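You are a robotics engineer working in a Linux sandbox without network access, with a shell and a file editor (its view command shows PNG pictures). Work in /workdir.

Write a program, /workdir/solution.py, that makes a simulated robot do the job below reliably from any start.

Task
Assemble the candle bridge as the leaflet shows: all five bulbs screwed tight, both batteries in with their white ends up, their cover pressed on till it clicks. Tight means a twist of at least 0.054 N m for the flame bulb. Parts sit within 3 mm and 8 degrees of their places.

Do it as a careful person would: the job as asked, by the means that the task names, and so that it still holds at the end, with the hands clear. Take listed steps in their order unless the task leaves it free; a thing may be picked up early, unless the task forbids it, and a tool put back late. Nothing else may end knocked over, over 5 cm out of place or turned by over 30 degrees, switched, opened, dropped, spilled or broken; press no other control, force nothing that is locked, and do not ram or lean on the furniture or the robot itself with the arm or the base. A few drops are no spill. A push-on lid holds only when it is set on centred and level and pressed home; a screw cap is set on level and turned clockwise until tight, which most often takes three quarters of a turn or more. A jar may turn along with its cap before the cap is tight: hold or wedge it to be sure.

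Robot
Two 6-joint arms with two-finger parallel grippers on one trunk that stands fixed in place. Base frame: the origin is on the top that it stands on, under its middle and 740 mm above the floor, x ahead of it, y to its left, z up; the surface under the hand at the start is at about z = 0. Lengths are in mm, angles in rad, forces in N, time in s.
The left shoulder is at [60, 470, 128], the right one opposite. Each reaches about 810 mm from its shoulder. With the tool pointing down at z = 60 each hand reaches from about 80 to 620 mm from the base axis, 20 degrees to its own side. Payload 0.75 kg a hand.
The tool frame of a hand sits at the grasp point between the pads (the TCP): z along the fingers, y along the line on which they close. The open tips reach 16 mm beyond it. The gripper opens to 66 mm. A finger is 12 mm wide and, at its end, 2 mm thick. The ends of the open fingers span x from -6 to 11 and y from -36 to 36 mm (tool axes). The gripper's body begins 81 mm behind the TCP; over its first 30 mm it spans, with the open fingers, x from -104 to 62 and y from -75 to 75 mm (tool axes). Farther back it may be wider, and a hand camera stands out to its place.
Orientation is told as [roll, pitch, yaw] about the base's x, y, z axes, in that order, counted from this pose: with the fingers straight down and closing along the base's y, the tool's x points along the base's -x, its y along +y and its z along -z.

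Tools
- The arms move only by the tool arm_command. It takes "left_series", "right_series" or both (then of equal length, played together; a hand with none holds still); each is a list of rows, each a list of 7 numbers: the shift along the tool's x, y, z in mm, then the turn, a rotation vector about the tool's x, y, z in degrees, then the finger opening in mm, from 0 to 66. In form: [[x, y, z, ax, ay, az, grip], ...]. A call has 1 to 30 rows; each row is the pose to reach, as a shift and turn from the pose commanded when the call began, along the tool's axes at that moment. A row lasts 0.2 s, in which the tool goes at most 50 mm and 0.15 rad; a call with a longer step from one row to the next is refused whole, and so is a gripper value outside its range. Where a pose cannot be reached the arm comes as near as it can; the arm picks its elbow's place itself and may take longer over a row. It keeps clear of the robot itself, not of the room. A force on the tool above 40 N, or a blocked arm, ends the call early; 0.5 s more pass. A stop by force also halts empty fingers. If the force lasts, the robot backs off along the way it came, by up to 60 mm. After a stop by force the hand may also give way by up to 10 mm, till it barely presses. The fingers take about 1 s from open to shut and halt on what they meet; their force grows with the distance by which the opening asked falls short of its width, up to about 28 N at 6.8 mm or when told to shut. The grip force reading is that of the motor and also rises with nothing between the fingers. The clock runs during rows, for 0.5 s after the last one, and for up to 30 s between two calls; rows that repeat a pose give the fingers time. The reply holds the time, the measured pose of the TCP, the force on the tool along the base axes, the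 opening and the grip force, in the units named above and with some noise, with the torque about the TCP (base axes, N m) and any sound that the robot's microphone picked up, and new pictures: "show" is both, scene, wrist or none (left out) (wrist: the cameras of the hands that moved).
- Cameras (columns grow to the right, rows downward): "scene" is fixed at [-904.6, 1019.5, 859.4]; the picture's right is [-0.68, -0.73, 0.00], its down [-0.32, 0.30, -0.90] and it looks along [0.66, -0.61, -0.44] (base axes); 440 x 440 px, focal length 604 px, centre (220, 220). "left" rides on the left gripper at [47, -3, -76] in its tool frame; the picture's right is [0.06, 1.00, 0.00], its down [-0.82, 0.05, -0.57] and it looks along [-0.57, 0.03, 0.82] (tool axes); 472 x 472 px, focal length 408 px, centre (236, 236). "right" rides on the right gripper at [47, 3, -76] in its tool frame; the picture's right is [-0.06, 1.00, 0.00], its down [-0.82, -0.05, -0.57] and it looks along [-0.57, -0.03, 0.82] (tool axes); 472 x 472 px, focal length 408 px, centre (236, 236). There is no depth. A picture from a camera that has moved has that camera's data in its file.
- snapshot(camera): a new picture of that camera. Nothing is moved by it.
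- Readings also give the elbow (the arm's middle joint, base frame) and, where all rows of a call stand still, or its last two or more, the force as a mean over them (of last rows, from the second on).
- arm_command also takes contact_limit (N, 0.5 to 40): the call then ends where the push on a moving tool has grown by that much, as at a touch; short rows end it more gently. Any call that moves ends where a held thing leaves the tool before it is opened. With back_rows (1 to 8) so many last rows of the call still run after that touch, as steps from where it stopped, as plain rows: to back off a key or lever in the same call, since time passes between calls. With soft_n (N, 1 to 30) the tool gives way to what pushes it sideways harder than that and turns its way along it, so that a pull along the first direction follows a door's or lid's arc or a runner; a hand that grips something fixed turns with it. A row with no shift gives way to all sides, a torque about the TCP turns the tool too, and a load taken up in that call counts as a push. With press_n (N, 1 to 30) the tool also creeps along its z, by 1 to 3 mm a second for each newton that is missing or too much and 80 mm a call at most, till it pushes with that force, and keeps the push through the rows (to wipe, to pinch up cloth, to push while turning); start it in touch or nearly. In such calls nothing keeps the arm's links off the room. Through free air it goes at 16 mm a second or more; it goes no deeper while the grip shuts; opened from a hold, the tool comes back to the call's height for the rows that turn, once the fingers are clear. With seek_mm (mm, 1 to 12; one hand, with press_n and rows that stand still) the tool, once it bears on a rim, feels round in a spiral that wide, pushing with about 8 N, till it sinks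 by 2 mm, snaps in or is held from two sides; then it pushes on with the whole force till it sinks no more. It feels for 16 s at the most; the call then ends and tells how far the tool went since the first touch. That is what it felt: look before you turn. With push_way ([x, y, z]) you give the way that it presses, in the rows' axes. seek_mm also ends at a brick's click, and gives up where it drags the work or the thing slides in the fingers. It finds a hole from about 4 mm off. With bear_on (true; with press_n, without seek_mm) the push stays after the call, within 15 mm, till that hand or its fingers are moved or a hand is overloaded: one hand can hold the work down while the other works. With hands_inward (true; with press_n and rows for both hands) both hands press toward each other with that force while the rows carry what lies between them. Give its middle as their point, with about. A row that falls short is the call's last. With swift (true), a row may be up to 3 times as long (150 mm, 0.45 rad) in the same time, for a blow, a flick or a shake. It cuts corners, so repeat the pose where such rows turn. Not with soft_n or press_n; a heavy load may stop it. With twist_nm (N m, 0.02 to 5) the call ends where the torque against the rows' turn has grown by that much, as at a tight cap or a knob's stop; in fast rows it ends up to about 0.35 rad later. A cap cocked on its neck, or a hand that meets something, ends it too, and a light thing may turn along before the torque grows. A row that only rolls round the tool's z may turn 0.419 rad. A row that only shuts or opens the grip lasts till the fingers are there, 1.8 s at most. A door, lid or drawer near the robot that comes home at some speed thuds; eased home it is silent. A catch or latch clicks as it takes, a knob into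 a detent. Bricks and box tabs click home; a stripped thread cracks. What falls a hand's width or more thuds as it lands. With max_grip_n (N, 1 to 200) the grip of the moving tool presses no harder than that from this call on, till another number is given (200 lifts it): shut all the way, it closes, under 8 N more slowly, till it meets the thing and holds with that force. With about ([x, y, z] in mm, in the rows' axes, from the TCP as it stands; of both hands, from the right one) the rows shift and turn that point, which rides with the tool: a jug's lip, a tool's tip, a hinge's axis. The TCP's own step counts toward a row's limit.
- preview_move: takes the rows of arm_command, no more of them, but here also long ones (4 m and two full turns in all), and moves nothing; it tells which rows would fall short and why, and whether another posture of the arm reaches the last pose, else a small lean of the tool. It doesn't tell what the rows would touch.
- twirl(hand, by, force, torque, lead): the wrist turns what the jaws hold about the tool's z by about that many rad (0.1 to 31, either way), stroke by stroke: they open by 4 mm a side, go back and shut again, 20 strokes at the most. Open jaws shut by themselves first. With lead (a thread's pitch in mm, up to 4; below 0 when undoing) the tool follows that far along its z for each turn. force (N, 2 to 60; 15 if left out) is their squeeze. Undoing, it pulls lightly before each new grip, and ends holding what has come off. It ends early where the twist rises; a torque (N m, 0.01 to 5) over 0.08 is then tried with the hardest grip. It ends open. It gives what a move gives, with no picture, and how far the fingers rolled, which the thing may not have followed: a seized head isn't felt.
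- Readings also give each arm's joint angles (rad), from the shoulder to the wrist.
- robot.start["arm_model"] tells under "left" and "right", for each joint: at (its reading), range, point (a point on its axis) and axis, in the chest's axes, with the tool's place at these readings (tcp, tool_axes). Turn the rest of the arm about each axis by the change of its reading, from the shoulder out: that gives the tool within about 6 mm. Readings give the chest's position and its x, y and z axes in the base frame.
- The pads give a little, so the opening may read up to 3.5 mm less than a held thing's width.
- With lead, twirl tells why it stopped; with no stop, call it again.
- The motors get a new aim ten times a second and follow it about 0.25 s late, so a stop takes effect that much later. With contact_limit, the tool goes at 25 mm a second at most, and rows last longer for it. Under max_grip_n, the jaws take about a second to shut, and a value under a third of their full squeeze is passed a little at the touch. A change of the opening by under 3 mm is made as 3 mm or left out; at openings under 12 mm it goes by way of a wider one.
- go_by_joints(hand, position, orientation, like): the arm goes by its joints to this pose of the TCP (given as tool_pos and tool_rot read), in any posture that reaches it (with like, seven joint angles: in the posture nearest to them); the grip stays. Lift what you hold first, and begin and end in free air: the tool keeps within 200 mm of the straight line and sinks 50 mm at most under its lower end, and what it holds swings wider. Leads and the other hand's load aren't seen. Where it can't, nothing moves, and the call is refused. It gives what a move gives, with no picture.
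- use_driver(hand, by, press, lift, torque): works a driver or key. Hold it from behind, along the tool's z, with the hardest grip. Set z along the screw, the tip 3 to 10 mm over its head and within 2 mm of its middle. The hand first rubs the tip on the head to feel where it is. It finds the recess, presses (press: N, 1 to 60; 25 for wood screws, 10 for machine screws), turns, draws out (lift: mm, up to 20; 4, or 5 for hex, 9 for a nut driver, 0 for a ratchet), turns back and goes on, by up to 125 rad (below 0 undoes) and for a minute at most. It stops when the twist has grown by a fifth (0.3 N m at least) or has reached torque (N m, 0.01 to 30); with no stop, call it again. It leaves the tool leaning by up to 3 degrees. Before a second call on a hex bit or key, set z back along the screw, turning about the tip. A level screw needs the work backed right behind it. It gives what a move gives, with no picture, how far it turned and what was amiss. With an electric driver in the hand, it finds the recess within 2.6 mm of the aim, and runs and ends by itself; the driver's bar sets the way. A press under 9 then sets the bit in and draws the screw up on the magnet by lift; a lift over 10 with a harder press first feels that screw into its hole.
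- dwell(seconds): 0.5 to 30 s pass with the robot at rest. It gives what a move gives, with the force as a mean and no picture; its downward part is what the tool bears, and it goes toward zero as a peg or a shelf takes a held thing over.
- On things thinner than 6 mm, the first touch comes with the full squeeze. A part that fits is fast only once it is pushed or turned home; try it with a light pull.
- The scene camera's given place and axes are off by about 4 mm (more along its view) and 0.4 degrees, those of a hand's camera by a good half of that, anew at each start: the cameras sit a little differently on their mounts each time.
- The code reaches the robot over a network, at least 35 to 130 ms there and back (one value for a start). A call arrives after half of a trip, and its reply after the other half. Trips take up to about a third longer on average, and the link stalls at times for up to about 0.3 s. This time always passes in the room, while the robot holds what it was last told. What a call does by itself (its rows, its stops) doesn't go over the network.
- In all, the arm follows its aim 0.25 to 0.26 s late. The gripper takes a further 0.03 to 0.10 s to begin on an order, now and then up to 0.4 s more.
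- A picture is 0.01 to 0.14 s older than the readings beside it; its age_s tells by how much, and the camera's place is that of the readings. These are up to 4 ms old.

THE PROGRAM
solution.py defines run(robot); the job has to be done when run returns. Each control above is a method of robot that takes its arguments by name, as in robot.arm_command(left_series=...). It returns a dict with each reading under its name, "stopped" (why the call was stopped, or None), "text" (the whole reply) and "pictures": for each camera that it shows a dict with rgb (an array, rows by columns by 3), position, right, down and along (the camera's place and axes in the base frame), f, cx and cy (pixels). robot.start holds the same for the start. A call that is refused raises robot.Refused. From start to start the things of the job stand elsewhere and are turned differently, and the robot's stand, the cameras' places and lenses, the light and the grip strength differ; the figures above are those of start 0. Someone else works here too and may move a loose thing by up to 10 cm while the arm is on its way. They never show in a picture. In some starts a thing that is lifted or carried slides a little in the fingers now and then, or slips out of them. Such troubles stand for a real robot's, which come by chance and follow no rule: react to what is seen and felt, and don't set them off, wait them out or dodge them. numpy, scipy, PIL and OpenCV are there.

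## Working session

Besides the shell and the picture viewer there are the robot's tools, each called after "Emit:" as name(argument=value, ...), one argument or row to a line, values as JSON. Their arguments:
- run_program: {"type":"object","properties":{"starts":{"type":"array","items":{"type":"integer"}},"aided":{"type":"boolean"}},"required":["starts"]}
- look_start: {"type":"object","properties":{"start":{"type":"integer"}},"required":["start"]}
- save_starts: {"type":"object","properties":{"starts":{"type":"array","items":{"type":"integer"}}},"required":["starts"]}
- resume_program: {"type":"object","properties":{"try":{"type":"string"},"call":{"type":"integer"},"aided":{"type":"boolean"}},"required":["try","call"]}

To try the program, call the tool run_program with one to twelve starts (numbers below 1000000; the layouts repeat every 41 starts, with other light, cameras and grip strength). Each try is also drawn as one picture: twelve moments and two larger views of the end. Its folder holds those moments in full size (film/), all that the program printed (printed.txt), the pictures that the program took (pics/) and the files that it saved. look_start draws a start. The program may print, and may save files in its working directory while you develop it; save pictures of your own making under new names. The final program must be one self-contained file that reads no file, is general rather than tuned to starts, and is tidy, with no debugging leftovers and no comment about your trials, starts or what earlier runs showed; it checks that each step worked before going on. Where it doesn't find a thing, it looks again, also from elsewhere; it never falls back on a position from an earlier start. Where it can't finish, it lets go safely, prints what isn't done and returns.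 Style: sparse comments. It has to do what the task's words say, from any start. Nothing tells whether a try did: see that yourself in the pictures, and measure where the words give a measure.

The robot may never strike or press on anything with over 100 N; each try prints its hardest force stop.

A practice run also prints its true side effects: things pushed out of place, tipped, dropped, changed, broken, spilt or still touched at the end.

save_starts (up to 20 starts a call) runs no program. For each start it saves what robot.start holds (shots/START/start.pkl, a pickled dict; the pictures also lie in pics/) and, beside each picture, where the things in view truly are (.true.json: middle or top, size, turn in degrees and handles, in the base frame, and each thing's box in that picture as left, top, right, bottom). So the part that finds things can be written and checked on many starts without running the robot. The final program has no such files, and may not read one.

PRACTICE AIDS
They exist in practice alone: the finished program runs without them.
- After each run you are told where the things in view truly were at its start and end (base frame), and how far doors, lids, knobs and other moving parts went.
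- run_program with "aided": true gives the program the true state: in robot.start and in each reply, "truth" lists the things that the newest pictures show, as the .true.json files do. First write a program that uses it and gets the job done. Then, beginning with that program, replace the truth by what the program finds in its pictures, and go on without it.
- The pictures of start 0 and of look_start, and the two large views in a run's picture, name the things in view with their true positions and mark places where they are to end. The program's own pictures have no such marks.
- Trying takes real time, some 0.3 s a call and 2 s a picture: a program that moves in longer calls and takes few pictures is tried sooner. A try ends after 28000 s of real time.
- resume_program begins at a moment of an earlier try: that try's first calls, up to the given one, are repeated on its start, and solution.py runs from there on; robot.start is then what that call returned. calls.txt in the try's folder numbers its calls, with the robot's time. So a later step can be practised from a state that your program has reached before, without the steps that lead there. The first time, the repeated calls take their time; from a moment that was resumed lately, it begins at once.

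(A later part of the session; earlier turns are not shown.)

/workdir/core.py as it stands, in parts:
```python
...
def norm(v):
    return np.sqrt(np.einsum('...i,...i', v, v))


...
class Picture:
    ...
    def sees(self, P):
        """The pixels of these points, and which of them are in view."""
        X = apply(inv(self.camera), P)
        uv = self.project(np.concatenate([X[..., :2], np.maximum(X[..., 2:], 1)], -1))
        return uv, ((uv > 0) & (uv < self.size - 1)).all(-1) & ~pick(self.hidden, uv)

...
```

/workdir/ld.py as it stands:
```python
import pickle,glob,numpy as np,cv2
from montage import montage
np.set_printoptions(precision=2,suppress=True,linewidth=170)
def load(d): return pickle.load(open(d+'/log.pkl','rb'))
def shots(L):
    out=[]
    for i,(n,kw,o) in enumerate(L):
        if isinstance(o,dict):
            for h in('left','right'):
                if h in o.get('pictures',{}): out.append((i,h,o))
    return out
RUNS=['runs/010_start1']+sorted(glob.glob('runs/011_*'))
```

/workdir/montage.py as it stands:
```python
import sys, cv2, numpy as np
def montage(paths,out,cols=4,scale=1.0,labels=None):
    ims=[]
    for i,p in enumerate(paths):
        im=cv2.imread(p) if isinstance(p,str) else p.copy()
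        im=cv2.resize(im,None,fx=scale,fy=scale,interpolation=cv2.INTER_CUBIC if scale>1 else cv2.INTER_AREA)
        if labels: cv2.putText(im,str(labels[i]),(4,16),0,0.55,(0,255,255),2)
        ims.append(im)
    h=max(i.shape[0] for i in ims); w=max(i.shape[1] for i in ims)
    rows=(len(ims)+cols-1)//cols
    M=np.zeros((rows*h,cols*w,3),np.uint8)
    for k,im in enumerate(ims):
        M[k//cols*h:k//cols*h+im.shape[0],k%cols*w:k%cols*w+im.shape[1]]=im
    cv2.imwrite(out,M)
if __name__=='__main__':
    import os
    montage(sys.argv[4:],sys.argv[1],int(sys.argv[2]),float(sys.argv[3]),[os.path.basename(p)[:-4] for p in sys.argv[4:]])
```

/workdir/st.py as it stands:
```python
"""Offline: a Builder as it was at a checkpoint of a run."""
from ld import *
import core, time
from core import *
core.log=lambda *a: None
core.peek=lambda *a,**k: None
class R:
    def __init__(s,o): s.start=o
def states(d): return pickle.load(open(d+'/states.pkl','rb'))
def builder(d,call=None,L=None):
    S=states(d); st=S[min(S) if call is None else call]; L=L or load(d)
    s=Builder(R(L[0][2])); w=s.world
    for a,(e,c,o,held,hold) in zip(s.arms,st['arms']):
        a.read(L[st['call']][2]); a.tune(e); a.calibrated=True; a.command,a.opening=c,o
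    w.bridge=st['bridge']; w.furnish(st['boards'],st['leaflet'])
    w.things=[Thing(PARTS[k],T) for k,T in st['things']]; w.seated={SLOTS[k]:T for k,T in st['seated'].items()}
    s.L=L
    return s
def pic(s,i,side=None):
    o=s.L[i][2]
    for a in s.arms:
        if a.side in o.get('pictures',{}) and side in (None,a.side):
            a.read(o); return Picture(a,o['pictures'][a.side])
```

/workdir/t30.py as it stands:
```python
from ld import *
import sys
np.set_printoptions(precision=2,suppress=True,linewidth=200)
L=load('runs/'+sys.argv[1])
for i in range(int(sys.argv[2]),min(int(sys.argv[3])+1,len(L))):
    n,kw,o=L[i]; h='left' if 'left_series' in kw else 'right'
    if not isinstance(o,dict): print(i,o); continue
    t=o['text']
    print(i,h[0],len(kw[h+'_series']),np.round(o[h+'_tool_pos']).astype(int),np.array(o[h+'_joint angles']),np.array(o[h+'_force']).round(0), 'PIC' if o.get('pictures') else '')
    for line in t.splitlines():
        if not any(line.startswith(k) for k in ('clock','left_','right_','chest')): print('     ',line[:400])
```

Emit:
run_program(
  starts=[21,23,24,27,28,29],
  aided=true,
)

```text
start 21: the program ran to its end; ended at 1351 s after 709 calls; force stops 0; side effects: none; picture: runs/032_start21/film.png
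truly, at the start (base frame, mm): candle bridge middle [218.0, -10.0, 64.0], turned -165.0 degrees; candle collar middle [165.0, 196.0, 15.0], turned 158.0 degrees; candle sleeve middle [271.0, 317.0, 32.0], turned 75.0 degrees; candle collar middle [69.0, 226.0, 7.0], turned -139.0 degrees; candle sleeve middle [282.0, 464.0, 11.0], turned 179.0 degrees; candle collar middle [169.0, 340.0, 15.0], turned -134.0 degrees; candle sleeve middle [335.0, 174.0, 32.0], turned 179.0 degrees; candle collar middle [418.0, 295.0, 15.0], turned 138.0 degrees; candle sleeve middle [321.0, 345.0, 32.0], turned -135.0 degrees; candle collar middle [261.0, 242.0, 15.0], turned 180.0 degrees; candle sleeve middle [409.0, 418.0, 32.0], turned 138.0 degrees; battery middle [275.0, -321.0, 33.0], turned -117.0 degrees; flame bulb middle [160.0, -244.0, 34.0], turned -54.0 degrees; flame bulb middle [169.0, -130.0, 9.0], turned -2.0 degrees; flame bulb middle [112.0, -348.0, 26.0], turned 126.0 degrees; flame bulb middle [327.0, -294.0, 34.0], turned -36.0 degrees
truly, at the end (base frame, mm): candle bridge middle [217.0, -13.0, 64.0], turned -166.0 degrees; candle collar middle [278.0, -29.0, 55.0], turned -72.0 degrees; candle sleeve middle [170.0, -57.0, 85.0], turned -108.0 degrees; candle collar middle [170.0, -57.0, 55.0], turned -18.0 degrees; candle sleeve middle [224.0, -43.0, 103.0], turned 12.0 degrees; candle collar middle [224.0, -43.0, 73.0], turned -50.0 degrees; candle sleeve middle [333.0, -15.0, 67.0], turned -149.0 degrees; candle collar middle [116.0, -70.0, 37.0], turned 42.0 degrees; candle sleeve middle [279.0, -29.0, 85.0], turned -41.0 degrees; candle collar middle [333.0, -15.0, 37.0], turned -52.0 degrees; candle sleeve middle [116.0, -70.0, 67.0], turned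 -166.0 degrees; flame bulb middle [279.0, -29.0, 127.0], turned -10.0 degrees; flame bulb middle [170.0, -56.0, 127.0], turned -91.0 degrees; flame bulb middle [224.0, -42.0, 145.0], turned -180.0 degrees; flame bulb middle [116.0, -70.0, 109.0], turned 99.0 degrees; flame bulb middle [333.0, -15.0, 109.0], turned 24.0 degrees
The candle bridge is assembled.

start 23: the program ran to its end; ended at 1482 s after 576 calls; force stops 1, the hardest at 40 N; side effects: none; picture: runs/032_start23/film.png
truly, at the start (base frame, mm): candle bridge middle [194.0, -63.0, 64.0], turned 58.0 degrees; candle collar middle [187.0, 203.0, 15.0], turned -80.0 degrees; candle sleeve middle [379.0, 127.0, 32.0], turned -87.0 degrees; candle sleeve middle [329.0, 171.0, 32.0], turned 19.0 degrees; candle collar middle [16.0, 343.0, 7.0], turned -83.0 degrees; candle collar middle [392.0, 270.0, 15.0], turned -154.0 degrees; candle sleeve middle [247.0, 304.0, 32.0], turned 103.0 degrees; candle collar middle [374.0, 348.0, 15.0], turned -24.0 degrees; candle sleeve middle [401.0, 198.0, 32.0], turned 28.0 degrees; battery middle [390.0, -425.0, 33.0], turned 78.0 degrees; flame bulb middle [101.0, -274.0, 9.0], turned -78.0 degrees; flame bulb middle [186.0, -452.0, 34.0], turned -156.0 degrees; flame bulb middle [296.0, -368.0, 34.0], turned -5.0 degrees; flame bulb middle [337.0, -389.0, 34.0], turned 176.0 degrees; battery cover middle [274.0, -470.0, 22.0], turned 123.0 degrees; bridge leaflet middle [530.0, -55.0, 133.0], turned -90.0 degrees
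truly, at the end (base frame, mm): candle bridge middle [251.0, -87.0, 64.0], turned 16.0 degrees; candle sleeve middle [379.0, 127.0, 32.0], turned -87.0 degrees; candle collar middle [297.0, -43.0, 55.0], turned -129.0 degrees; candle sleeve middle [329.0, 171.0, 32.0], turned 19.0 degrees; candle collar middle [44.0, 391.0, 7.0], turned -85.0 degrees; candle collar middle [135.0, -88.0, 37.0], turned -156.0 degrees; candle sleeve middle [247.0, 304.0, 32.0], turned 103.0 degrees; candle collar middle [189.0, -73.0, 55.0], turned 69.0 degrees; candle sleeve middle [401.0, 198.0, 32.0], turned 28.0 degrees; flame bulb middle [101.0, -274.0, 9.0], turned -78.0 degrees; flame bulb middle [186.0, -452.0, 34.0], turned -156.0 degrees; flame bulb middle [296.0, -368.0, 34.0], turned -5.0 degrees; flame bulb middle [337.0, -389.0, 34.0], turned 176.0 degrees; battery cover middle [261.0, -121.0, 56.0], turned -165.0 degrees; parts board middle [280.0, -360.0, 12.0], turned -90.0 degrees; parts board middle [280.0, 250.0, 12.0], turned -90.0 degrees
Stopped: no collar can be taken.
Not fitted: collar (1), sleeve (5), bulb (5).

start 24: the program ran to its end; ended at 1317 s after 683 calls; force stops 0; side effects: none; picture: runs/032_start24/film.png
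truly, at the start (base frame, mm): candle bridge middle [233.0, -11.0, 64.0], turned -155.0 degrees; candle collar middle [66.0, 267.0, 7.0], turned -163.0 degrees; candle sleeve middle [408.0, 338.0, 32.0], turned 10.0 degrees; candle collar middle [196.0, 171.0, 15.0], turned 150.0 degrees; candle sleeve middle [328.0, 381.0, 32.0], turned -5.0 degrees; candle sleeve middle [326.0, 326.0, 32.0], turned 44.0 degrees; candle collar middle [269.0, 323.0, 15.0], turned 178.0 degrees; candle sleeve middle [271.0, 468.0, 11.0], turned 0.0 degrees; candle collar middle [217.0, 433.0, 14.0], turned 29.0 degrees; candle sleeve middle [379.0, 266.0, 32.0], turned -28.0 degrees; battery middle [408.0, -412.0, 33.0], turned 175.0 degrees; battery middle [399.0, -332.0, 33.0], turned -10.0 degrees; flame bulb middle [180.0, -199.0, 34.0], turned 39.0 degrees; flame bulb middle [125.0, -337.0, 26.0], turned -135.0 degrees; flame bulb middle [246.0, -421.0, 34.0], turned -130.0 degrees; flame bulb middle [347.0, -425.0, 34.0], turned 172.0 degrees
truly, at the end (base frame, mm): candle bridge middle [231.0, -32.0, 64.0], turned -165.0 degrees; candle collar middle [293.0, -46.0, 55.0], turned 120.0 degrees; candle sleeve middle [348.0, -32.0, 67.0], turned 99.0 degrees; candle collar middle [348.0, -33.0, 37.0], turned -139.0 degrees; candle sleeve middle [185.0, -76.0, 85.0], turned 91.0 degrees; candle collar middle [185.0, -76.0, 55.0], turned 18.0 degrees; candle sleeve middle [293.0, -47.0, 85.0], turned -179.0 degrees; candle collar middle [131.0, -91.0, 37.0], turned -75.0 degrees; candle sleeve middle [239.0, -62.0, 103.0], turned -127.0 degrees; candle collar middle [239.0, -62.0, 73.0], turned 168.0 degrees; candle sleeve middle [131.0, -90.0, 67.0], turned -95.0 degrees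; flame bulb middle [239.0, -61.0, 145.0], turned -106.0 degrees; flame bulb middle [131.0, -90.0, 109.0], turned 3.0 degrees; flame bulb middle [185.0, -76.0, 127.0], turned -10.0 degrees; flame bulb middle [293.0, -47.0, 127.0], turned -91.0 degrees; flame bulb middle [347.0, -32.0, 109.0], turned -171.0 degrees
The candle bridge is assembled.

start 27: the program ran to its end; ended at 1396 s after 739 calls; force stops 0; side effects: none; picture: runs/032_start27/film.png
truly, at the start (base frame, mm): candle bridge middle [337.0, -59.0, 64.0], turned -54.0 degrees; candle collar middle [159.0, 257.0, 11.0], turned 75.0 degrees; candle sleeve middle [346.0, 426.0, 11.0], turned 177.0 degrees; candle collar middle [201.0, 174.0, 15.0], turned 7.0 degrees; candle sleeve middle [418.0, 205.0, 32.0], turned -89.0 degrees; candle collar middle [185.0, 383.0, 15.0], turned -111.0 degrees; candle sleeve middle [458.0, 192.0, 32.0], turned 104.0 degrees; candle collar middle [347.0, 135.0, 15.0], turned -163.0 degrees; candle sleeve middle [430.0, 366.0, 32.0], turned 31.0 degrees; candle collar middle [296.0, 220.0, 15.0], turned 87.0 degrees; candle sleeve middle [430.0, 150.0, 32.0], turned -91.0 degrees; battery middle [439.0, -469.0, 33.0], turned 27.0 degrees; battery middle [296.0, -279.0, 33.0], turned 141.0 degrees; flame bulb middle [191.0, -294.0, 34.0], turned -177.0 degrees; flame bulb middle [205.0, -249.0, 34.0], turned 18.0 degrees; flame bulb middle [153.0, -363.0, 26.0], turned 178.0 degrees
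truly, at the end (base frame, mm): candle bridge middle [246.0, -91.0, 64.0], turned 15.0 degrees; candle collar middle [292.0, -48.0, 55.0], turned -17.0 degrees; candle sleeve middle [237.0, -62.0, 103.0], turned -41.0 degrees; candle collar middle [346.0, -34.0, 37.0], turned -157.0 degrees; candle sleeve middle [130.0, -91.0, 67.0], turned -141.0 degrees; candle collar middle [237.0, -63.0, 73.0], turned -25.0 degrees; candle sleeve middle [183.0, -77.0, 85.0], turned 118.0 degrees; candle collar middle [184.0, -77.0, 55.0], turned 0.0 degrees; candle sleeve middle [346.0, -34.0, 67.0], turned -3.0 degrees; candle collar middle [130.0, -92.0, 37.0], turned -167.0 degrees; candle sleeve middle [292.0, -48.0, 85.0], turned -108.0 degrees; flame bulb middle [184.0, -77.0, 127.0], turned 180.0 degrees; flame bulb middle [346.0, -34.0, 109.0], turned 12.0 degrees; flame bulb middle [238.0, -62.0, 145.0], turned -106.0 degrees; flame bulb middle [292.0, -48.0, 127.0], turned 39.0 degrees; flame bulb middle [130.0, -91.0, 109.0], turned -102.0 degrees
The candle bridge is assembled.

start 28: the program ran to its end; ended at 1191 s after 659 calls; force stops 0; side effects: none; picture: runs/032_start28/film.png
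truly, at the start (base frame, mm): candle bridge middle [295.0, -15.0, 64.0], turned 53.0 degrees; candle collar middle [295.0, 215.0, 15.0], turned -90.0 degrees; candle sleeve middle [427.0, 304.0, 32.0], turned -48.0 degrees; candle collar middle [235.0, 196.0, 15.0], turned 123.0 degrees; candle sleeve middle [347.0, 220.0, 32.0], turned 14.0 degrees; candle collar middle [233.0, 284.0, 15.0], turned -42.0 degrees; candle sleeve middle [563.0, 311.0, 11.0], turned 92.0 degrees; candle collar middle [350.0, 329.0, 15.0], turned -5.0 degrees; candle sleeve middle [306.0, 425.0, 32.0], turned 52.0 degrees; candle collar middle [435.0, 421.0, 15.0], turned 16.0 degrees; candle sleeve middle [407.0, 345.0, 32.0], turned 105.0 degrees; battery middle [407.0, -375.0, 33.0], turned -51.0 degrees; battery middle [509.0, -250.0, 33.0], turned 25.0 degrees; flame bulb middle [246.0, -351.0, 34.0], turned 54.0 degrees; flame bulb middle [201.0, -353.0, 26.0], turned -67.0 degrees; flame bulb middle [239.0, -240.0, 34.0], turned 16.0 degrees
truly, at the end (base frame, mm): candle bridge middle [252.0, -81.0, 64.0], turned 14.0 degrees; candle collar middle [353.0, -24.0, 37.0], turned 102.0 degrees; candle sleeve middle [191.0, -65.0, 85.0], turned -103.0 degrees; candle collar middle [190.0, -66.0, 55.0], turned -10.0 degrees; candle sleeve middle [136.0, -78.0, 67.0], turned -39.0 degrees; candle collar middle [245.0, -51.0, 73.0], turned -159.0 degrees; candle sleeve middle [245.0, -52.0, 103.0], turned -170.0 degrees; candle collar middle [299.0, -39.0, 55.0], turned 163.0 degrees; candle sleeve middle [299.0, -39.0, 85.0], turned 149.0 degrees; candle collar middle [136.0, -79.0, 37.0], turned 4.0 degrees; candle sleeve middle [353.0, -25.0, 67.0], turned 113.0 degrees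; flame bulb middle [299.0, -38.0, 127.0], turned 56.0 degrees; flame bulb middle [245.0, -52.0, 145.0], turned -41.0 degrees; flame bulb middle [190.0, -65.0, 127.0], turned 11.0 degrees; flame bulb middle [136.0, -79.0, 109.0], turned 179.0 degrees; battery cover middle [261.0, -116.0, 56.0], turned 14.0 degrees
The candle bridge is assembled.

start 29: the program ran to its end; ended at 1296 s after 684 calls; force stops 0; side effects: none; picture: runs/032_start29/film.png
truly, at the start (base frame, mm): candle bridge middle [265.0, -65.0, 64.0], turned -9.0 degrees; candle collar middle [144.0, 265.0, 11.0], turned -120.0 degrees; candle collar middle [194.0, 196.0, 15.0], turned -84.0 degrees; candle sleeve middle [278.0, 145.0, 32.0], turned 159.0 degrees; candle collar middle [199.0, 349.0, 15.0], turned -63.0 degrees; candle sleeve middle [397.0, 310.0, 32.0], turned -30.0 degrees; candle collar middle [452.0, 242.0, 15.0], turned -106.0 degrees; candle sleeve middle [337.0, 236.0, 32.0], turned 58.0 degrees; candle sleeve middle [409.0, 373.0, 32.0], turned -65.0 degrees; battery middle [313.0, -491.0, 33.0], turned -99.0 degrees; battery middle [296.0, -228.0, 25.0], turned 29.0 degrees; flame bulb middle [210.0, -464.0, 17.0], turned -76.0 degrees; flame bulb middle [198.0, -269.0, 34.0], turned -114.0 degrees; flame bulb middle [338.0, -324.0, 34.0], turned -142.0 degrees; flame bulb middle [479.0, -382.0, 26.0], turned -36.0 degrees; battery cover middle [450.0, -468.0, 22.0], turned -12.0 degrees
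truly, at the end (base frame, mm): candle bridge middle [254.0, -87.0, 64.0], turned 14.0 degrees; candle collar middle [247.0, -59.0, 73.0], turned 110.0 degrees; candle sleeve middle [248.0, -58.0, 103.0], turned -77.0 degrees; candle collar middle [355.0, -31.0, 37.0], turned 1.0 degrees; candle collar middle [301.0, -44.0, 55.0], turned 123.0 degrees; candle sleeve middle [301.0, -45.0, 85.0], turned -130.0 degrees; candle sleeve middle [193.0, -72.0, 85.0], turned 125.0 degrees; candle collar middle [193.0, -73.0, 55.0], turned 74.0 degrees; candle sleeve middle [355.0, -30.0, 67.0], turned 18.0 degrees; flame bulb middle [247.0, -58.0, 145.0], turned -156.0 degrees; flame bulb middle [301.0, -44.0, 127.0], turned -139.0 degrees; flame bulb middle [193.0, -72.0, 127.0], turned 0.0 degrees; flame bulb middle [355.0, -30.0, 109.0], turned 80.0 degrees; flame bulb middle [138.0, -86.0, 109.0], turned -119.0 degrees; battery cover middle [263.0, -122.0, 56.0], turned 15.0 degrees; parts board middle [323.0, -394.0, 12.0], turned -89.0 degrees
The candle bridge is assembled.
```

```bash
cd /workdir; python3 rep.py 032 | cut -c1-220 | head -150; sed -n '/SLOT 7/,$p' runs/032_start23/dbg.txt | cut -c1-220| head -70
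```

```text
== runs/032_start21 slots 18 real 1351.81 cpu 145.27 things 18
  22 [0 battery] new sleeve [ 639.12 -324.18 11.04] 0.02 0.59
  62 [2 cover] lay down [ 510. -455. 14.2] [0. 0. 1.]
  131 [4 collar] seen collar 0.44 132 8250 0.87 [-0.95 0.03 -3.05 0.28 -0.24 -0.09]
  300 [13 bulb] lay down [ 510. -455. 9.4] [ 0.03 -1. 0. ]
  389 [16 bulb] load 0.58 48 [ 1.04 -0.08 -1.12 -0.01 -4.43 -0.01]
  411 [17 bulb] TROUBLE the bulb is not where it was pick
  413 [17 bulb] new bulb [ 110.37 -348.02 25.29] 1.0 0.62
  417 [17 bulb] load 0.86 47 [-0.39 -0.05 1.22 0.06 4.16 0.04]
  419 [17 bulb] load 0.82 49 [ 0.27 0.01 -0.81 -0.08 -5.05 -0.09]
== runs/032_start23 slots 8 real 1156.37 cpu 157.6 things 18
  49 [1 battery] STOP right stopped in row 7 (right hand): the held thing left the tool; the commanded pose is now the measured one None [-2.5 -1.2 -0.9]
  50 [1 battery] TROUBLE stopped in row 7 (right hand): the held thing left the tool; the commanded pose is now the measured one follow
  52 [1 battery] search battery 0.7
  53 [1 battery] new battery [ 234.14 -307.53 32.9 ] 1.0 0.89
  54 [1 battery] TROUBLE no battery can be taken choose
  128 [4 collar] load 0.94 338 [ 0.07 0.06 -0.19 -0.81 -4.65 0.59]
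  137 [5 collar] new sleeve [408.96 553.13 11.51] -0.02 0.55
  152 [5 collar] NOTE binds
  171 [6 collar] load 0.65 329 [ 0.21 -0.03 0.54 0.27 5.13 0.69]
  191 [7 collar] gone collar [ 11.67 341.12 6.52] 0.0
  194 [7 collar] TROUBLE the collar is not where it was pick
  196 [7 collar] search collar -0.7
  197 [7 collar] TROUBLE no collar can be taken choose
  198 [7 collar] search collar 0
  199 [7 collar] gone sleeve [408.96 553.13 11.51] 0.23
  200 [7 collar] new sleeve [162.4 572.34 10.99] 0.0 0.45
  201 [7 collar] TROUBLE no collar can be taken choose
  203 [7 collar] search collar 1.4
  204 [7 collar] TROUBLE no collar can be taken choose
  205 [7 collar] search collar -1.4
  206 [7 collar] new sleeve [268.72 563.92 11.33] 0.0 0.51
  207 [7 collar] TROUBLE no collar can be taken choose
  208 [7 collar] search collar 0.7
  209 [7 collar] new sleeve [639.82 243.06 10.51] 0.0 0.46
  210 [7 collar] STOP left stopped in row 13 (left hand): the force on the tool passed its limit at 40 N (the readings are from after the stop); the commanded pose is 
  211 [7 collar] TROUBLE no collar can be taken choose
  212 [7 collar] search collar -0.7
  213 [7 collar] gone sleeve [268.72 563.92 11.33] 0.09
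  214 [7 collar] TROUBLE no collar can be taken choose
  216 [7 collar] search collar 0
  217 [7 collar] TROUBLE no collar can be taken choose
  218 [7 collar] search collar 1.4
  219 [7 collar] TROUBLE no collar can be taken choose
  220 [7 collar] search collar -1.4
  221 [7 collar] TROUBLE no collar can be taken choose
  222 [7 collar] search collar 0.7
  223 [7 collar] TROUBLE no collar can be taken choose
  224 [7 collar] search collar -0.7
  225 [7 collar] TROUBLE no collar can be taken choose
  226 [7 collar] search collar 0
  227 [7 collar] TROUBLE no collar can be taken choose
  228 [7 collar] search collar 1.4
  229 [7 collar] new sleeve [281.14 561.05 23.92] 1.0 0.7
  230 [7 collar] TROUBLE no collar can be taken choose
== runs/032_start24 slots 18 real 1310.55 cpu 139.48 things 18
  57 [1 battery] load 0.70 63 [-0.43 0.27 -2.03 -0.62 -5.11 -0.07]
  113 [4 collar] load 0.67 363 [ 1.91 -0.02 -2.65 -0. 0.46 -0.2 ]
  136 [5 collar] load 0.63 329 [ 0.74 -0.12 -0.54 0.73 4.83 0.64]
  155 [6 collar] at [-1.08 -2.41 2.92 -0.46 -0.09 -0.37] [-5.2 -6.1 22.9]
  280 [12 sleeve] at [ 0.93 3.11 1.87 0.03 -0.42 0.92] [ 4.2 21.9 21.6]
  383 [16 bulb] load 0.84 47 [ 0.33 -0.2 -0.8 0.25 -6. 0.15]
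  396 [17 bulb] STOP right right hand out of reach, approached as far as the arm can row 2 (row 2: the arm would meet the robot's body; short by 11.0 mm and 0.0 rad) 
  397 [17 bulb] TROUBLE right hand out of reach, approached as far as the arm can follow
  399 [17 bulb] STOP right right hand out of reach, approached as far as the arm can row 5 (row 5: the arm would meet the robot's body; short by 6.0 mm and 0.0 rad) [
  400 [17 bulb] TROUBLE right hand out of reach, approached as far as the arm can follow
  402 [17 bulb] STOP right right hand out of reach, approached as far as the arm can row 3 (row 3: the arm would meet the robot's body; short by 4.0 mm and 0.0 rad) [
  403 [17 bulb] TROUBLE right hand out of reach, approached as far as the arm can follow
  407 [17 bulb] lay down [ 360. -365. 17.4] [ 0.9 -0.43 0. ]
== runs/032_start27 slots 18 real 1328.25 cpu 123.0 things 18
  107 [4 collar] gone collar [210.95 172.27 15.67] 0.0
  108 [4 collar] new collar [249.48 173.26 15.17] 1.0 0.98
  111 [4 collar] TROUBLE the collar is not where it was pick
  113 [4 collar] gone collar [249.48 173.26 15.17] 0.0
  114 [4 collar] new collar [293.84 174.02 14.68] 1.0 0.93
  117 [4 collar] TROUBLE the collar is not where it was pick
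  165 [6 collar] load 0.70 313 [ 0.1 -0.01 1.13 -0.09 4.34 -0.1 ]
  390 [16 bulb] STALLED
  397 [16 bulb] STALLED
  403 [16 bulb] STALLED
  410 [16 bulb] STALLED
  417 [16 bulb] STALLED
  423 [16 bulb] STALLED
  429 [16 bulb] STALLED
  437 [16 bulb] STALLED
  443 [16 bulb] STALLED
  449 [16 bulb] STALLED
  450 [16 bulb] TROUBLE the bulb does not go in insert
  451 [16 bulb] lay down [ 420. -410. 17.4] [ 0.16 -0.99 0. ]
  452 [16 bulb] load 0.79 50 [-1.25 -0.12 3.57 0.22 -0.16 0.13]
  463 [16 bulb] STALLED
  486 [17 bulb] TROUBLE the bulb is not where it was pick
  488 [17 bulb] new bulb [ 164.1 -364.81 25.68] 1.0 0.51
== runs/032_start28 slots 18 real 1180.68 cpu 100.42 things 18
  96 [3 collar] STALLED
  97 [3 collar] load 0.91 336 [-0.09 -0.01 -0.87 -0.42 13.99 -0.55]
  120 [4 collar] bridge 0.84 314 [-3.49 7.22 0.26 0.24 0.35 -2.6 ]
  149 [5 collar] STALLED
  262 [10 sleeve] down 5 [-0.15 0.76 -4.41 0.3 0.01 0.14]
  363 [15 bulb] at [ 0.55 -1.94 -0.4 0.27 -0.15 -0.31] [3.3 3.7 5.3]
== runs/032_start29 slots 18 real 1302.06 cpu 125.82 things 18
  68 [2 cover] load 0.89 172 [ 0.1 -0.12 2.67 0.15 -0.21 -0.47]
  159 [6 collar] load 0.69 318 [ 0.28 0.07 0.9 -0.09 4.18 -0.3 ]
  178 [7 collar] gone collar [142.92 263.44 9.77] 0.0
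  181 [7 collar] TROUBLE the collar is not where it was pick
  183 [7 collar] new collar [ 92.74 330.94 6.55] 1.0 0.98
  192 [7 collar] down 5 [-3.73 -0.47 0.59 -0.25 0.32 -0.3 ]
  195 [7 collar] STALLED
  199 [7 collar] down 5 [-2.03 0.22 -0.89 -0.14 0.06 -0.44]
  368 [15 bulb] at [-1.56 1.67 0.92 0.39 -0.05 0.31] [-0.7 0.8 6.8]
  413 [17 bulb] lay down [ 315. -200. 9.4] [1. 0.03 0. ]
SLOT 7 collar
  gone collar [ 11.67 341.12   6.52] 0.0
  pick collar left [ 11.67 341.12   6.52] up 1.00 lean 38 cost 8.89 score 0.0 184 [ 0.41  0.29 -0.01  0.03 -0.    0.4 ]
      peek peek_02_pick.png
TROUBLE the collar is not where it was pick
lead collar [ 11.67 341.12   6.52]
search collar -0.7
TROUBLE no collar can be taken choose
search collar 0
  gone sleeve [408.96 553.13  11.51] 0.23
  new sleeve [162.4  572.34  10.99] 0.0 0.45
TROUBLE no collar can be taken choose
lead sleeve [408.96 553.13  11.51]
search collar 1.4
TROUBLE no collar can be taken choose
search collar -1.4
  new sleeve [268.72 563.92  11.33] 0.0 0.51
TROUBLE no collar can be taken choose
search collar 0.7
  new sleeve [639.82 243.06  10.51] 0.0 0.46
STOP left stopped in row 13 (left hand): the force on the tool passed its limit at 40 N (the readings are from after the stop); the commanded pose is now the measured one None [16.2 -7.   7.4]
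TROUBLE no collar can be taken choose
search collar -0.7
  gone sleeve [268.72 563.92  11.33] 0.09
TROUBLE no collar can be taken choose
lead sleeve [268.72 563.92  11.33]
search collar 0
TROUBLE no collar can be taken choose
search collar 1.4
TROUBLE no collar can be taken choose
search collar -1.4
TROUBLE no collar can be taken choose
search collar 0.7
TROUBLE no collar can be taken choose
search collar -0.7
TROUBLE no collar can be taken choose
search collar 0
TROUBLE no collar can be taken choose
search collar 1.4
  new sleeve [281.14 561.05  23.92] 1.0 0.7
TROUBLE no collar can be taken choose
real 1156.37 cpu 157.6
```

```bash
cd /workdir && cat > t37.py <<'EOF'
from st import *
d='runs/032_start23'; S=states(d); s=builder(d,max(S)); w=s.world
ims=[]
at=np.array([44,391,7.])
for k,h,o in shots(s.L):
    if k>max(S) and len(ims)<6:
        p=pic(s,k,h); uv,seen=p.sees(at)
        if seen:
            print(k,h,o[h+'_tool_pos'],uv,seen,[ (t['centre']) for t in o['truth'] if 'collar' in t['name'] and t['centre'][2]<30])
            im=p.rgb[:,:,::-1].astype(np.uint8).copy()
            cv2.circle(im,tuple(np.int32(uv)),30,(0,0,255)); ims.append(im)
while len(ims)<6: ims.append(np.zeros((472,472,3),np.uint8))
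cv2.imwrite('v.png',np.vstack([np.hstack(ims[:3]),np.hstack(ims[3:])]))
EOF
python3 t37.py | head -70
```

```text
223 left [23.2, 410.6, 239.9] [258.16 161.04] True [[44.0, 391.0, 7.0]]
224 left [-60.4, 386.2, 252.5] [301.69 225.15] True [[44.0, 391.0, 7.0]]
225 left [91.9, 343.6, 248.3] [179.56 194.58] True [[44.0, 391.0, 7.0]]
226 left [-46.5, 434.8, 325.3] [288.67 201.47] True [[44.0, 391.0, 7.0]]
234 left [99.7, 321.9, 209.7] [102.48  96.48] True [[44.0, 391.0, 7.0]]
260 left [131.2, 400.7, 245.2] [147.1   61.94] True [[44.0, 391.0, 7.0]]
```

View /workdir/v.png

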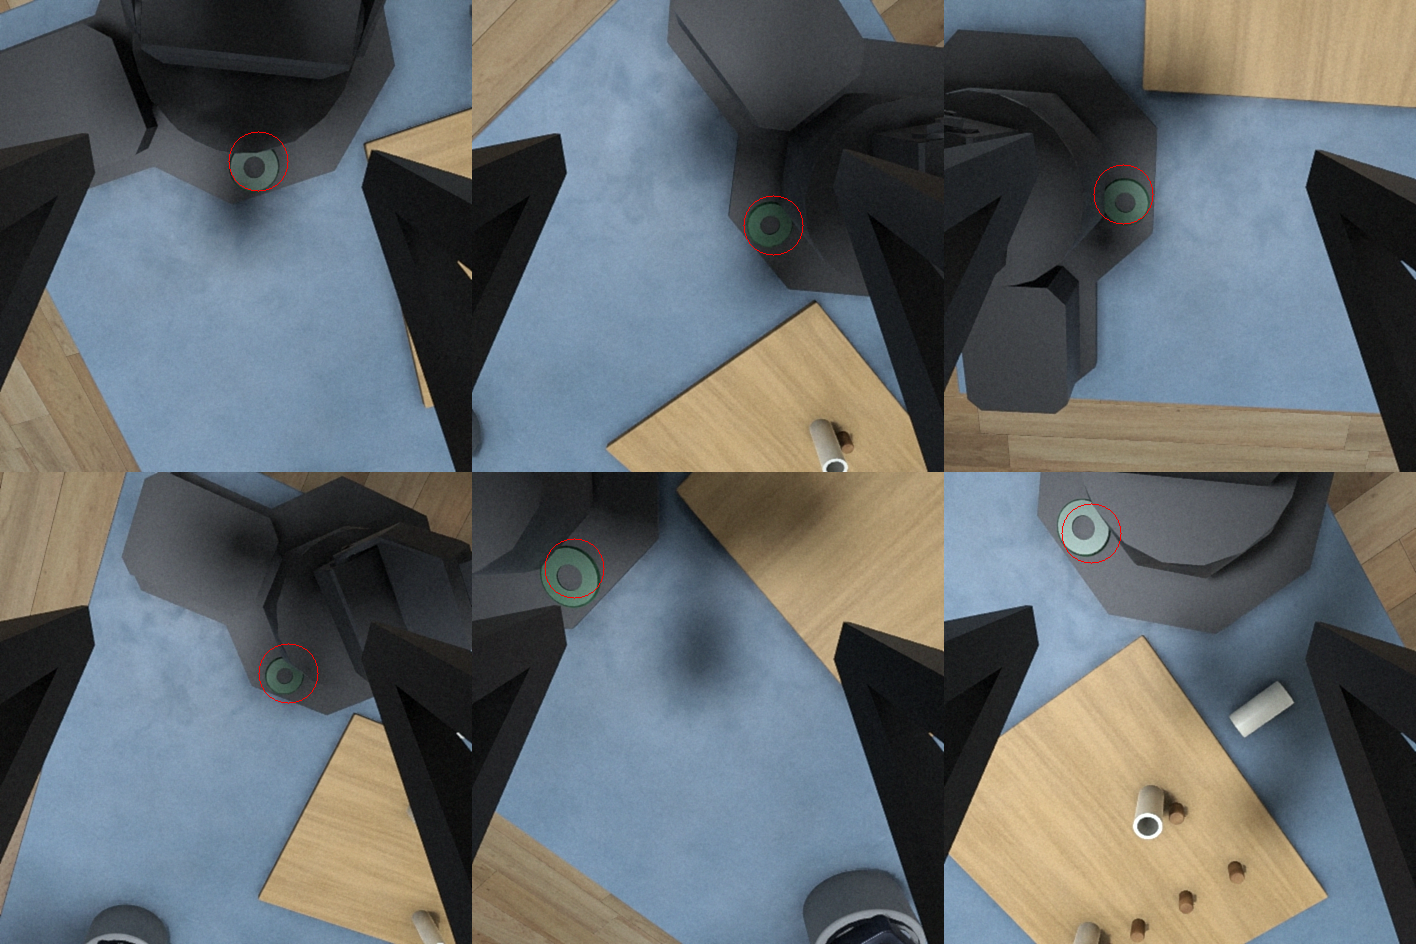

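```bash
cd /workdir && python3 - <<'EOF'
from ld import *
L=load('runs/032_start23')
for i,(n,kw,o) in enumerate(L):
    if isinstance(o,dict) and o['stopped']: print(i,o['stopped'][:80])
EOF
sed -n 383,468p runs/032_start27/dbg.txt | cut -c1-200; sed -n 482,494p runs/032_start27/dbg.txt | cut -c1-200;  sed -n 407,420p runs/032_start21/dbg.txt | cut -c1-200
```

```text
67 stopped in row 7 (right hand): the held thing left the tool; the commanded pose 
347 stopped in row 13 (left hand): the force on the tool passed its limit at 40 N (t
    bridge 0.79 410 [-0.84  0.58 -0.62 -0.01  0.02  0.09]
    load 0.58 50 [ 0.89  0.08 -2.5   0.16 -1.14  0.1 ]
      peek peek_06_load.png
    bridge 0.76 510 [ 0.11 -0.14  0.46 -0.09  0.07 -0.19]
    down 10 [-0.76  0.02  1.84  0.25 -0.12  0.27]
    down 5 [ 0.64 -0.72 -0.12 -0.14 -0.48  0.24]
    down -4.5 [ 1.49  0.03  7.63  0.27 -1.19  0.09] [ 1.3 12.1 17. ]
    STALLED
    load 0.69 49 [-0.17  0.1   0.75 -0.32  2.33 -0.25]
    bridge 0.72 517 [-0.09  0.29 -0.16  0.04 -0.03  0.07]
    down 10 [-0.29 -1.08  0.16 -1.1  -0.83 -0.26]
    down 5 [ 0.61 -0.    1.68 -0.19  0.12 -0.53]
    down -4.5 [-0.57  0.2   3.61 -0.17 -0.19 -0.04] [-1.6 14.9 16.6]
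    down -8 [-0.49  0.43  7.12  0.05 -0.56  0.26] [-1.4 14.4 19.7]
    STALLED
    load 0.64 49 [-0.05 -0.14 -0.23 -0.14 -0.71 -0.1 ]
    bridge 0.81 530 [ 0.   -0.03 -0.07 -0.    0.1  -0.25]
    down 10 [-0.17  0.69  0.7   0.52  0.22  0.33]
    down 5 [ 0.04 -0.05  1.25  0.34  0.14  0.21]
    down -4.5 [ 1.31  0.44  7.57  0.49 -0.84  0.37] [ 0.9 13.5 17.1]
    STALLED
    load 0.59 49 [ 0.24  0.05 -0.66 -0.11 -1.38 -0.14]
      peek peek_07_load.png
    bridge 0.81 512 [ 0.41  0.08  0.1  -0.01 -0.04  0.08]
    down 10 [-1.12 -0.04 -1.31  0.3   0.34 -0.33]
    down 5 [-0.56 -0.12 -0.26  0.04  0.28  0.18]
    down -4.5 [ 2.24 -0.19  8.24  0.17 -1.09  0.17] [ 1.7  9.5 15.4]
    STALLED
    load 0.55 49 [-0.06 -0.    0.2  -0.13  0.11 -0.1 ]
      peek peek_08_load.png
    bridge 0.79 510 [-0.16 -0.11  0.06  0.02  0.01 -0.05]
    down 10 [ 0.47  0.58 -0.49 -0.05  0.23  0.27]
    down 5 [ 0.19  0.1   0.66  0.23  0.08 -0.18]
    down -4.5 [ 0.64  1.05  7.86  0.43 -0.88  0.01] [ 2.3 16.2 17.7]
    STALLED
    load 0.67 50 [-0.38 -0.03  1.06 -0.07  0.1  -0.07]
    bridge 0.79 501 [-0.15  0.1  -0.1  -0.01  0.   -0.07]
    down 10 [-0.41 -0.06 -1.59 -0.08  0.08 -0.15]
    down 5 [-0.48 -0.54 -0.63 -0.14  0.05 -0.03]
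    down -4.5 [ 1.36  0.42  6.84 -0.   -0.82  0.3 ] [ 0.3 15.3 14.6]
    STALLED
    load 0.63 49 [ 0.09  0.05 -0.29 -0.16 -0.12 -0.08]
    bridge 0.76 500 [ 0.72 -0.17 -0.16 -0.02 -0.06  0.14]
    down 10 [-0.3  -0.54  0.54  0.24  0.31  0.23]
    down 5 [-0.12  0.26 -0.34  0.13  0.39  0.16]
    down -4.5 [ 0.98  0.34  7.38  0.2  -0.67  0.22] [ 0.2 12.5 17.1]
    STALLED
    load 0.60 49 [ 0.16 -0.07 -0.46  0.01  0.02  0.05]
      peek peek_09_load.png
    bridge 0.78 502 [-0.93  0.43  0.18  0.08  0.12 -0.11]
    down 10 [ 0.01 -0.35 -2.14 -0.17  0.3  -0.04]
    down 5 [-0.19 -0.51 -0.6   0.01  0.23 -0.08]
    down -4.5 [ 0.    1.14  4.05  0.29 -0.1   0.36] [ 1.2 10.1  8.6]
    down -8 [ 0.15  1.11  7.38  0.14 -0.33  0.53] [ 0.9 15.1 15.2]
    STALLED
    load 0.63 49 [ 0.26  0.06 -0.3  -0.2   0.12 -0.16]
    bridge 0.78 499 [-0.09 -1.32 -0.44  0.05 -0.17  0.17]
    down 10 [-0.15  0.62  2.6  -0.12  0.03 -0.15]
    down 5 [ 0.08 -0.29 -0.72 -0.14  0.06 -0.26]
    down -4.5 [ 0.95  0.23  8.29  0.13 -0.83 -0.12] [ 0.7 13.4 20.4]
    STALLED
    load 0.63 50 [ 0.4   0.   -1.14  0.05 -0.16  0.09]
    bridge 0.78 505 [ 0.08  0.37  0.06 -0.04  0.05 -0.1 ]
    down 10 [-0.13 -0.17 -0.88  0.34  0.22  0.2 ]
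    down 5 [-0.15  0.02 -0.13  0.3   0.18  0.1 ]
    down -4.5 [-0.65 -0.25  5.74 -0.08 -0.36  0.47] [-1.2 10.5 15.9]
    STALLED
TROUBLE the bulb does not go in insert
  lay down [ 420.  -410.    17.4] [ 0.16 -0.99  0.  ]
    load 0.79 50 [-1.25 -0.12  3.57  0.22 -0.16  0.13]
  pick bulb right [ 420.  -410.    17.4] up 0.00 lean 38 cost 9.43 score 0.86 66 [ 0.05  0.02  0.34  2.19  0.42 -0.48]
    at [ 0.38  0.01  0.97  0.09  0.01 -0.1 ] [ 4.4 -2.5  4.9]
    grip 17.6 18.2
    load 0.71 47 [ 0.42  0.1  -0.01 -0.13 -2.21 -0.13]
    bridge 0.82 416 [ 0.34 -0.28  0.04  0.   -0.06 -0.01]
    load 0.67 46 [ 0.1   0.01 -0.26 -0.17 -0.6  -0.08]
    bridge 0.80 505 [-0.09  0.16  0.12 -0.02  0.04 -0.12]
    down 10 [-0.78  0.19 -0.39  0.19  0.04 -0.11]
    down 5 [ 0.32 -0.31 -0.32  0.06 -0.26 -0.1 ]
    down -4.5 [ 0.74  0.3   6.32 -0.12 -0.8   0.41] [ 1.3 11.1 14.8]
    STALLED
    load 0.69 47 [-0.13 -0.    0.35 -0.15  0.76 -0.11]
    bridge 0.76 502 [-0.03 -0.12 -0.13 -0.03 -0.01  0.02]
    down 10 [-0.41 -0.72 -0.81 -0.23 -0.03 -0.05]
    down 5 [-0.14 -0.01  1.4   0.07 -0.09  0.02]
    down -4.5 [-0.8   0.4   2.34  0.05 -0.08  0.22] [ 0.3  8.  11.8]
CHECKPOINT 660
SLOT 17 bulb
  pick bulb right [ 164.18 -364.06   25.39] up 1.00 lean 30 cost 10.33 score 0.29 61 [-1.63 -0.67 -0.04 -0.01  0.01  2.5 ]
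      peek peek_10_pick.png
TROUBLE the bulb is not where it was pick
lead bulb [ 164.18 -364.06   25.39]
  new bulb [ 164.1  -364.81   25.68] 1.0 0.51
  pick bulb right [ 164.1  -364.81   25.68] up 1.00 lean 38 cost 10.61 score 0.81 65 [-0.14  1.29  0.72  0.06 -0.03 -0.08]
    at [ 0.39 -0.02 -0.15  0.03 -0.14  0.19] [1.5 4.  6. ]
    grip 17.6 19.2
    load 0.69 46 [-0.43 -0.05 -0.19  0.2  -0.48  0.15]
    bridge 0.82 595 [-0.03  0.14  0.24 -0.01 -0.22  0.11]
    load 0.77 45 [-0.18  0.02  0.44 -0.05  2.89 -0.05]
CHECKPOINT 633
SLOT 17 bulb
  pick bulb right [ 109.96 -348.38   26.13] up 1.00 lean 30 cost 11.89 score 0.36 62 [-0.12 -1.4  -0.79 -0.02  0.05 -1.5 ]
      peek peek_06_pick.png
TROUBLE the bulb is not where it was pick
lead bulb [ 109.96 -348.38   26.13]
  new bulb [ 110.37 -348.02   25.29] 1.0 0.62
  pick bulb right [ 110.37 -348.02   25.29] up 1.00 lean 38 cost 14.09 score 0.91 67 [-0.22  0.05  0.99  0.08 -0.04  1.26]
    at [ 0.26  0.57 -0.72  0.17 -0.1   0.14] [-0.7  3.2  6. ]
    grip 17.4 17.1
    load 0.86 47 [-0.39 -0.05  1.22  0.06  4.16  0.04]
    bridge 0.77 653 [0.2  0.5  0.6  0.3  0.04 0.22]
    load 0.82 49 [ 0.27  0.01 -0.81 -0.08 -5.05 -0.09]
    bridge 0.75 629 [ 0.05 -0.01  0.45 -0.03 -0.03 -0.03]
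```

```bash
cd /workdir && sed -n 376,384p runs/032_start27/dbg.txt | cut -c1-200; python3 t30.py 032_start23 345 349; python3 - <<'EOF'
from st import *
L=load('runs/032_start27'); S=sorted(states('runs/032_start27')); print(S)
for i,h,o in shots(L):
    if S[16]<i<S[16]+40:
        b=[t for t in o['truth'] if 'bulb' in t['name'] and np.linalg.norm(np.array(t['centre'])-o[h+'_tool_pos'])<30]
        print(i,o[h+'_tool_pos'],[(t['centre'],t['tilt']) for t in b],[(t['centre'],t['yaw']) for t in o['truth'] if t['name']=='candle bridge'])
ims=[cv2.imread(f) for f in ('runs/032_start27/peek_07_load.png','runs/032_start27/peek_10_pick.png','runs/032_start21/peek_06_pick.png')]
cv2.imwrite('v.png',np.hstack(ims))
EOF
```

```text
CHECKPOINT 520
SLOT 16 bulb
  pick bulb right [ 415.33 -536.53    9.95] up -0.03 lean 38 cost 9.03 score 0.51 63 [ 1.13  0.14 -0.14 -2.53 -0.02 -0.34]
      peek peek_05_pick.png
    at [ 0.14 -0.36  0.72 -0.16 -0.29 -0.24] [ 7.7 -7.7 -0.9]
    grip 17.6 19.3
    load 0.78 49 [ 1.7  -0.   -1.62  0.14 -2.42  0.13]
    bridge 0.79 410 [-0.84  0.58 -0.62 -0.01  0.02  0.09]
    load 0.58 50 [ 0.89  0.08 -2.5   0.16 -1.14  0.1 ]
345 l 16 [186  50 213] [1.21 0.34 0.   1.17 0.15 1.73 0.9 ] [-7. 19. -9.] PIC
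      left joints allow a turn about the tool's z of: [3.84, -2.094]
346 l 7 [334  38 211] [0.95 0.75 0.   0.47 0.15 2.02 0.93] [-17.  23. -12.] PIC
      left joints allow a turn about the tool's z of: [3.84, -2.094]
347 l 13 [519 244 203] [0.4  0.76 0.   0.48 0.16 2.01 0.96] [16. -7.  7.] PIC
      left joints allow a turn about the tool's z of: [4.014, -2.094]
      stops so far: 1, the hardest at 40 N
      stopped in row 13 (left hand): the force on the tool passed its limit at 40 N (the readings are from after the stop); the commanded pose is now the measured one
348 l 11 [274 363 232] [ 0.46 -0.42  0.    1.98  0.01  1.55  0.54] [10. -5.  7.] 
      left joints allow a turn about the tool's z of: [3.491, -2.443]
      stops so far: 1, the hardest at 40 N
349 r 11 [  53 -225  205] [ 1.46 -0.27  0.    1.96  0.17  1.62  0.83] [  1. -10.  -6.] PIC
      right joints allow a turn about the tool's z of: [2.094, -3.84]
      stops so far: 1, the hardest at 40 N
[31, 60, 79, 102, 127, 154, 178, 203, 226, 248, 268, 290, 311, 335, 405, 464, 520, 660]
521 [412.6, -582.4, 61.0] [] [([246.0, -92.0, 64.0], 15.0)]
528 [294.3, -55.5, 186.0] [] [([246.0, -92.0, 64.0], 15.0)]
529 [289.3, -57.3, 154.2] [] [([246.0, -92.0, 64.0], 15.0)]
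534 [291.7, -57.1, 150.2] [] [([246.0, -92.0, 64.0], 15.0)]
540 [291.7, -57.4, 151.6] [] [([246.0, -92.0, 64.0], 15.0)]
545 [292.6, -56.7, 152.7] [] [([246.0, -92.0, 64.0], 15.0)]
550 [293.4, -58.7, 152.2] [] [([246.0, -92.0, 64.0], 15.0)]
555 [292.5, -56.2, 153.0] [] [([246.0, -92.0, 64.0], 15.0)]
```

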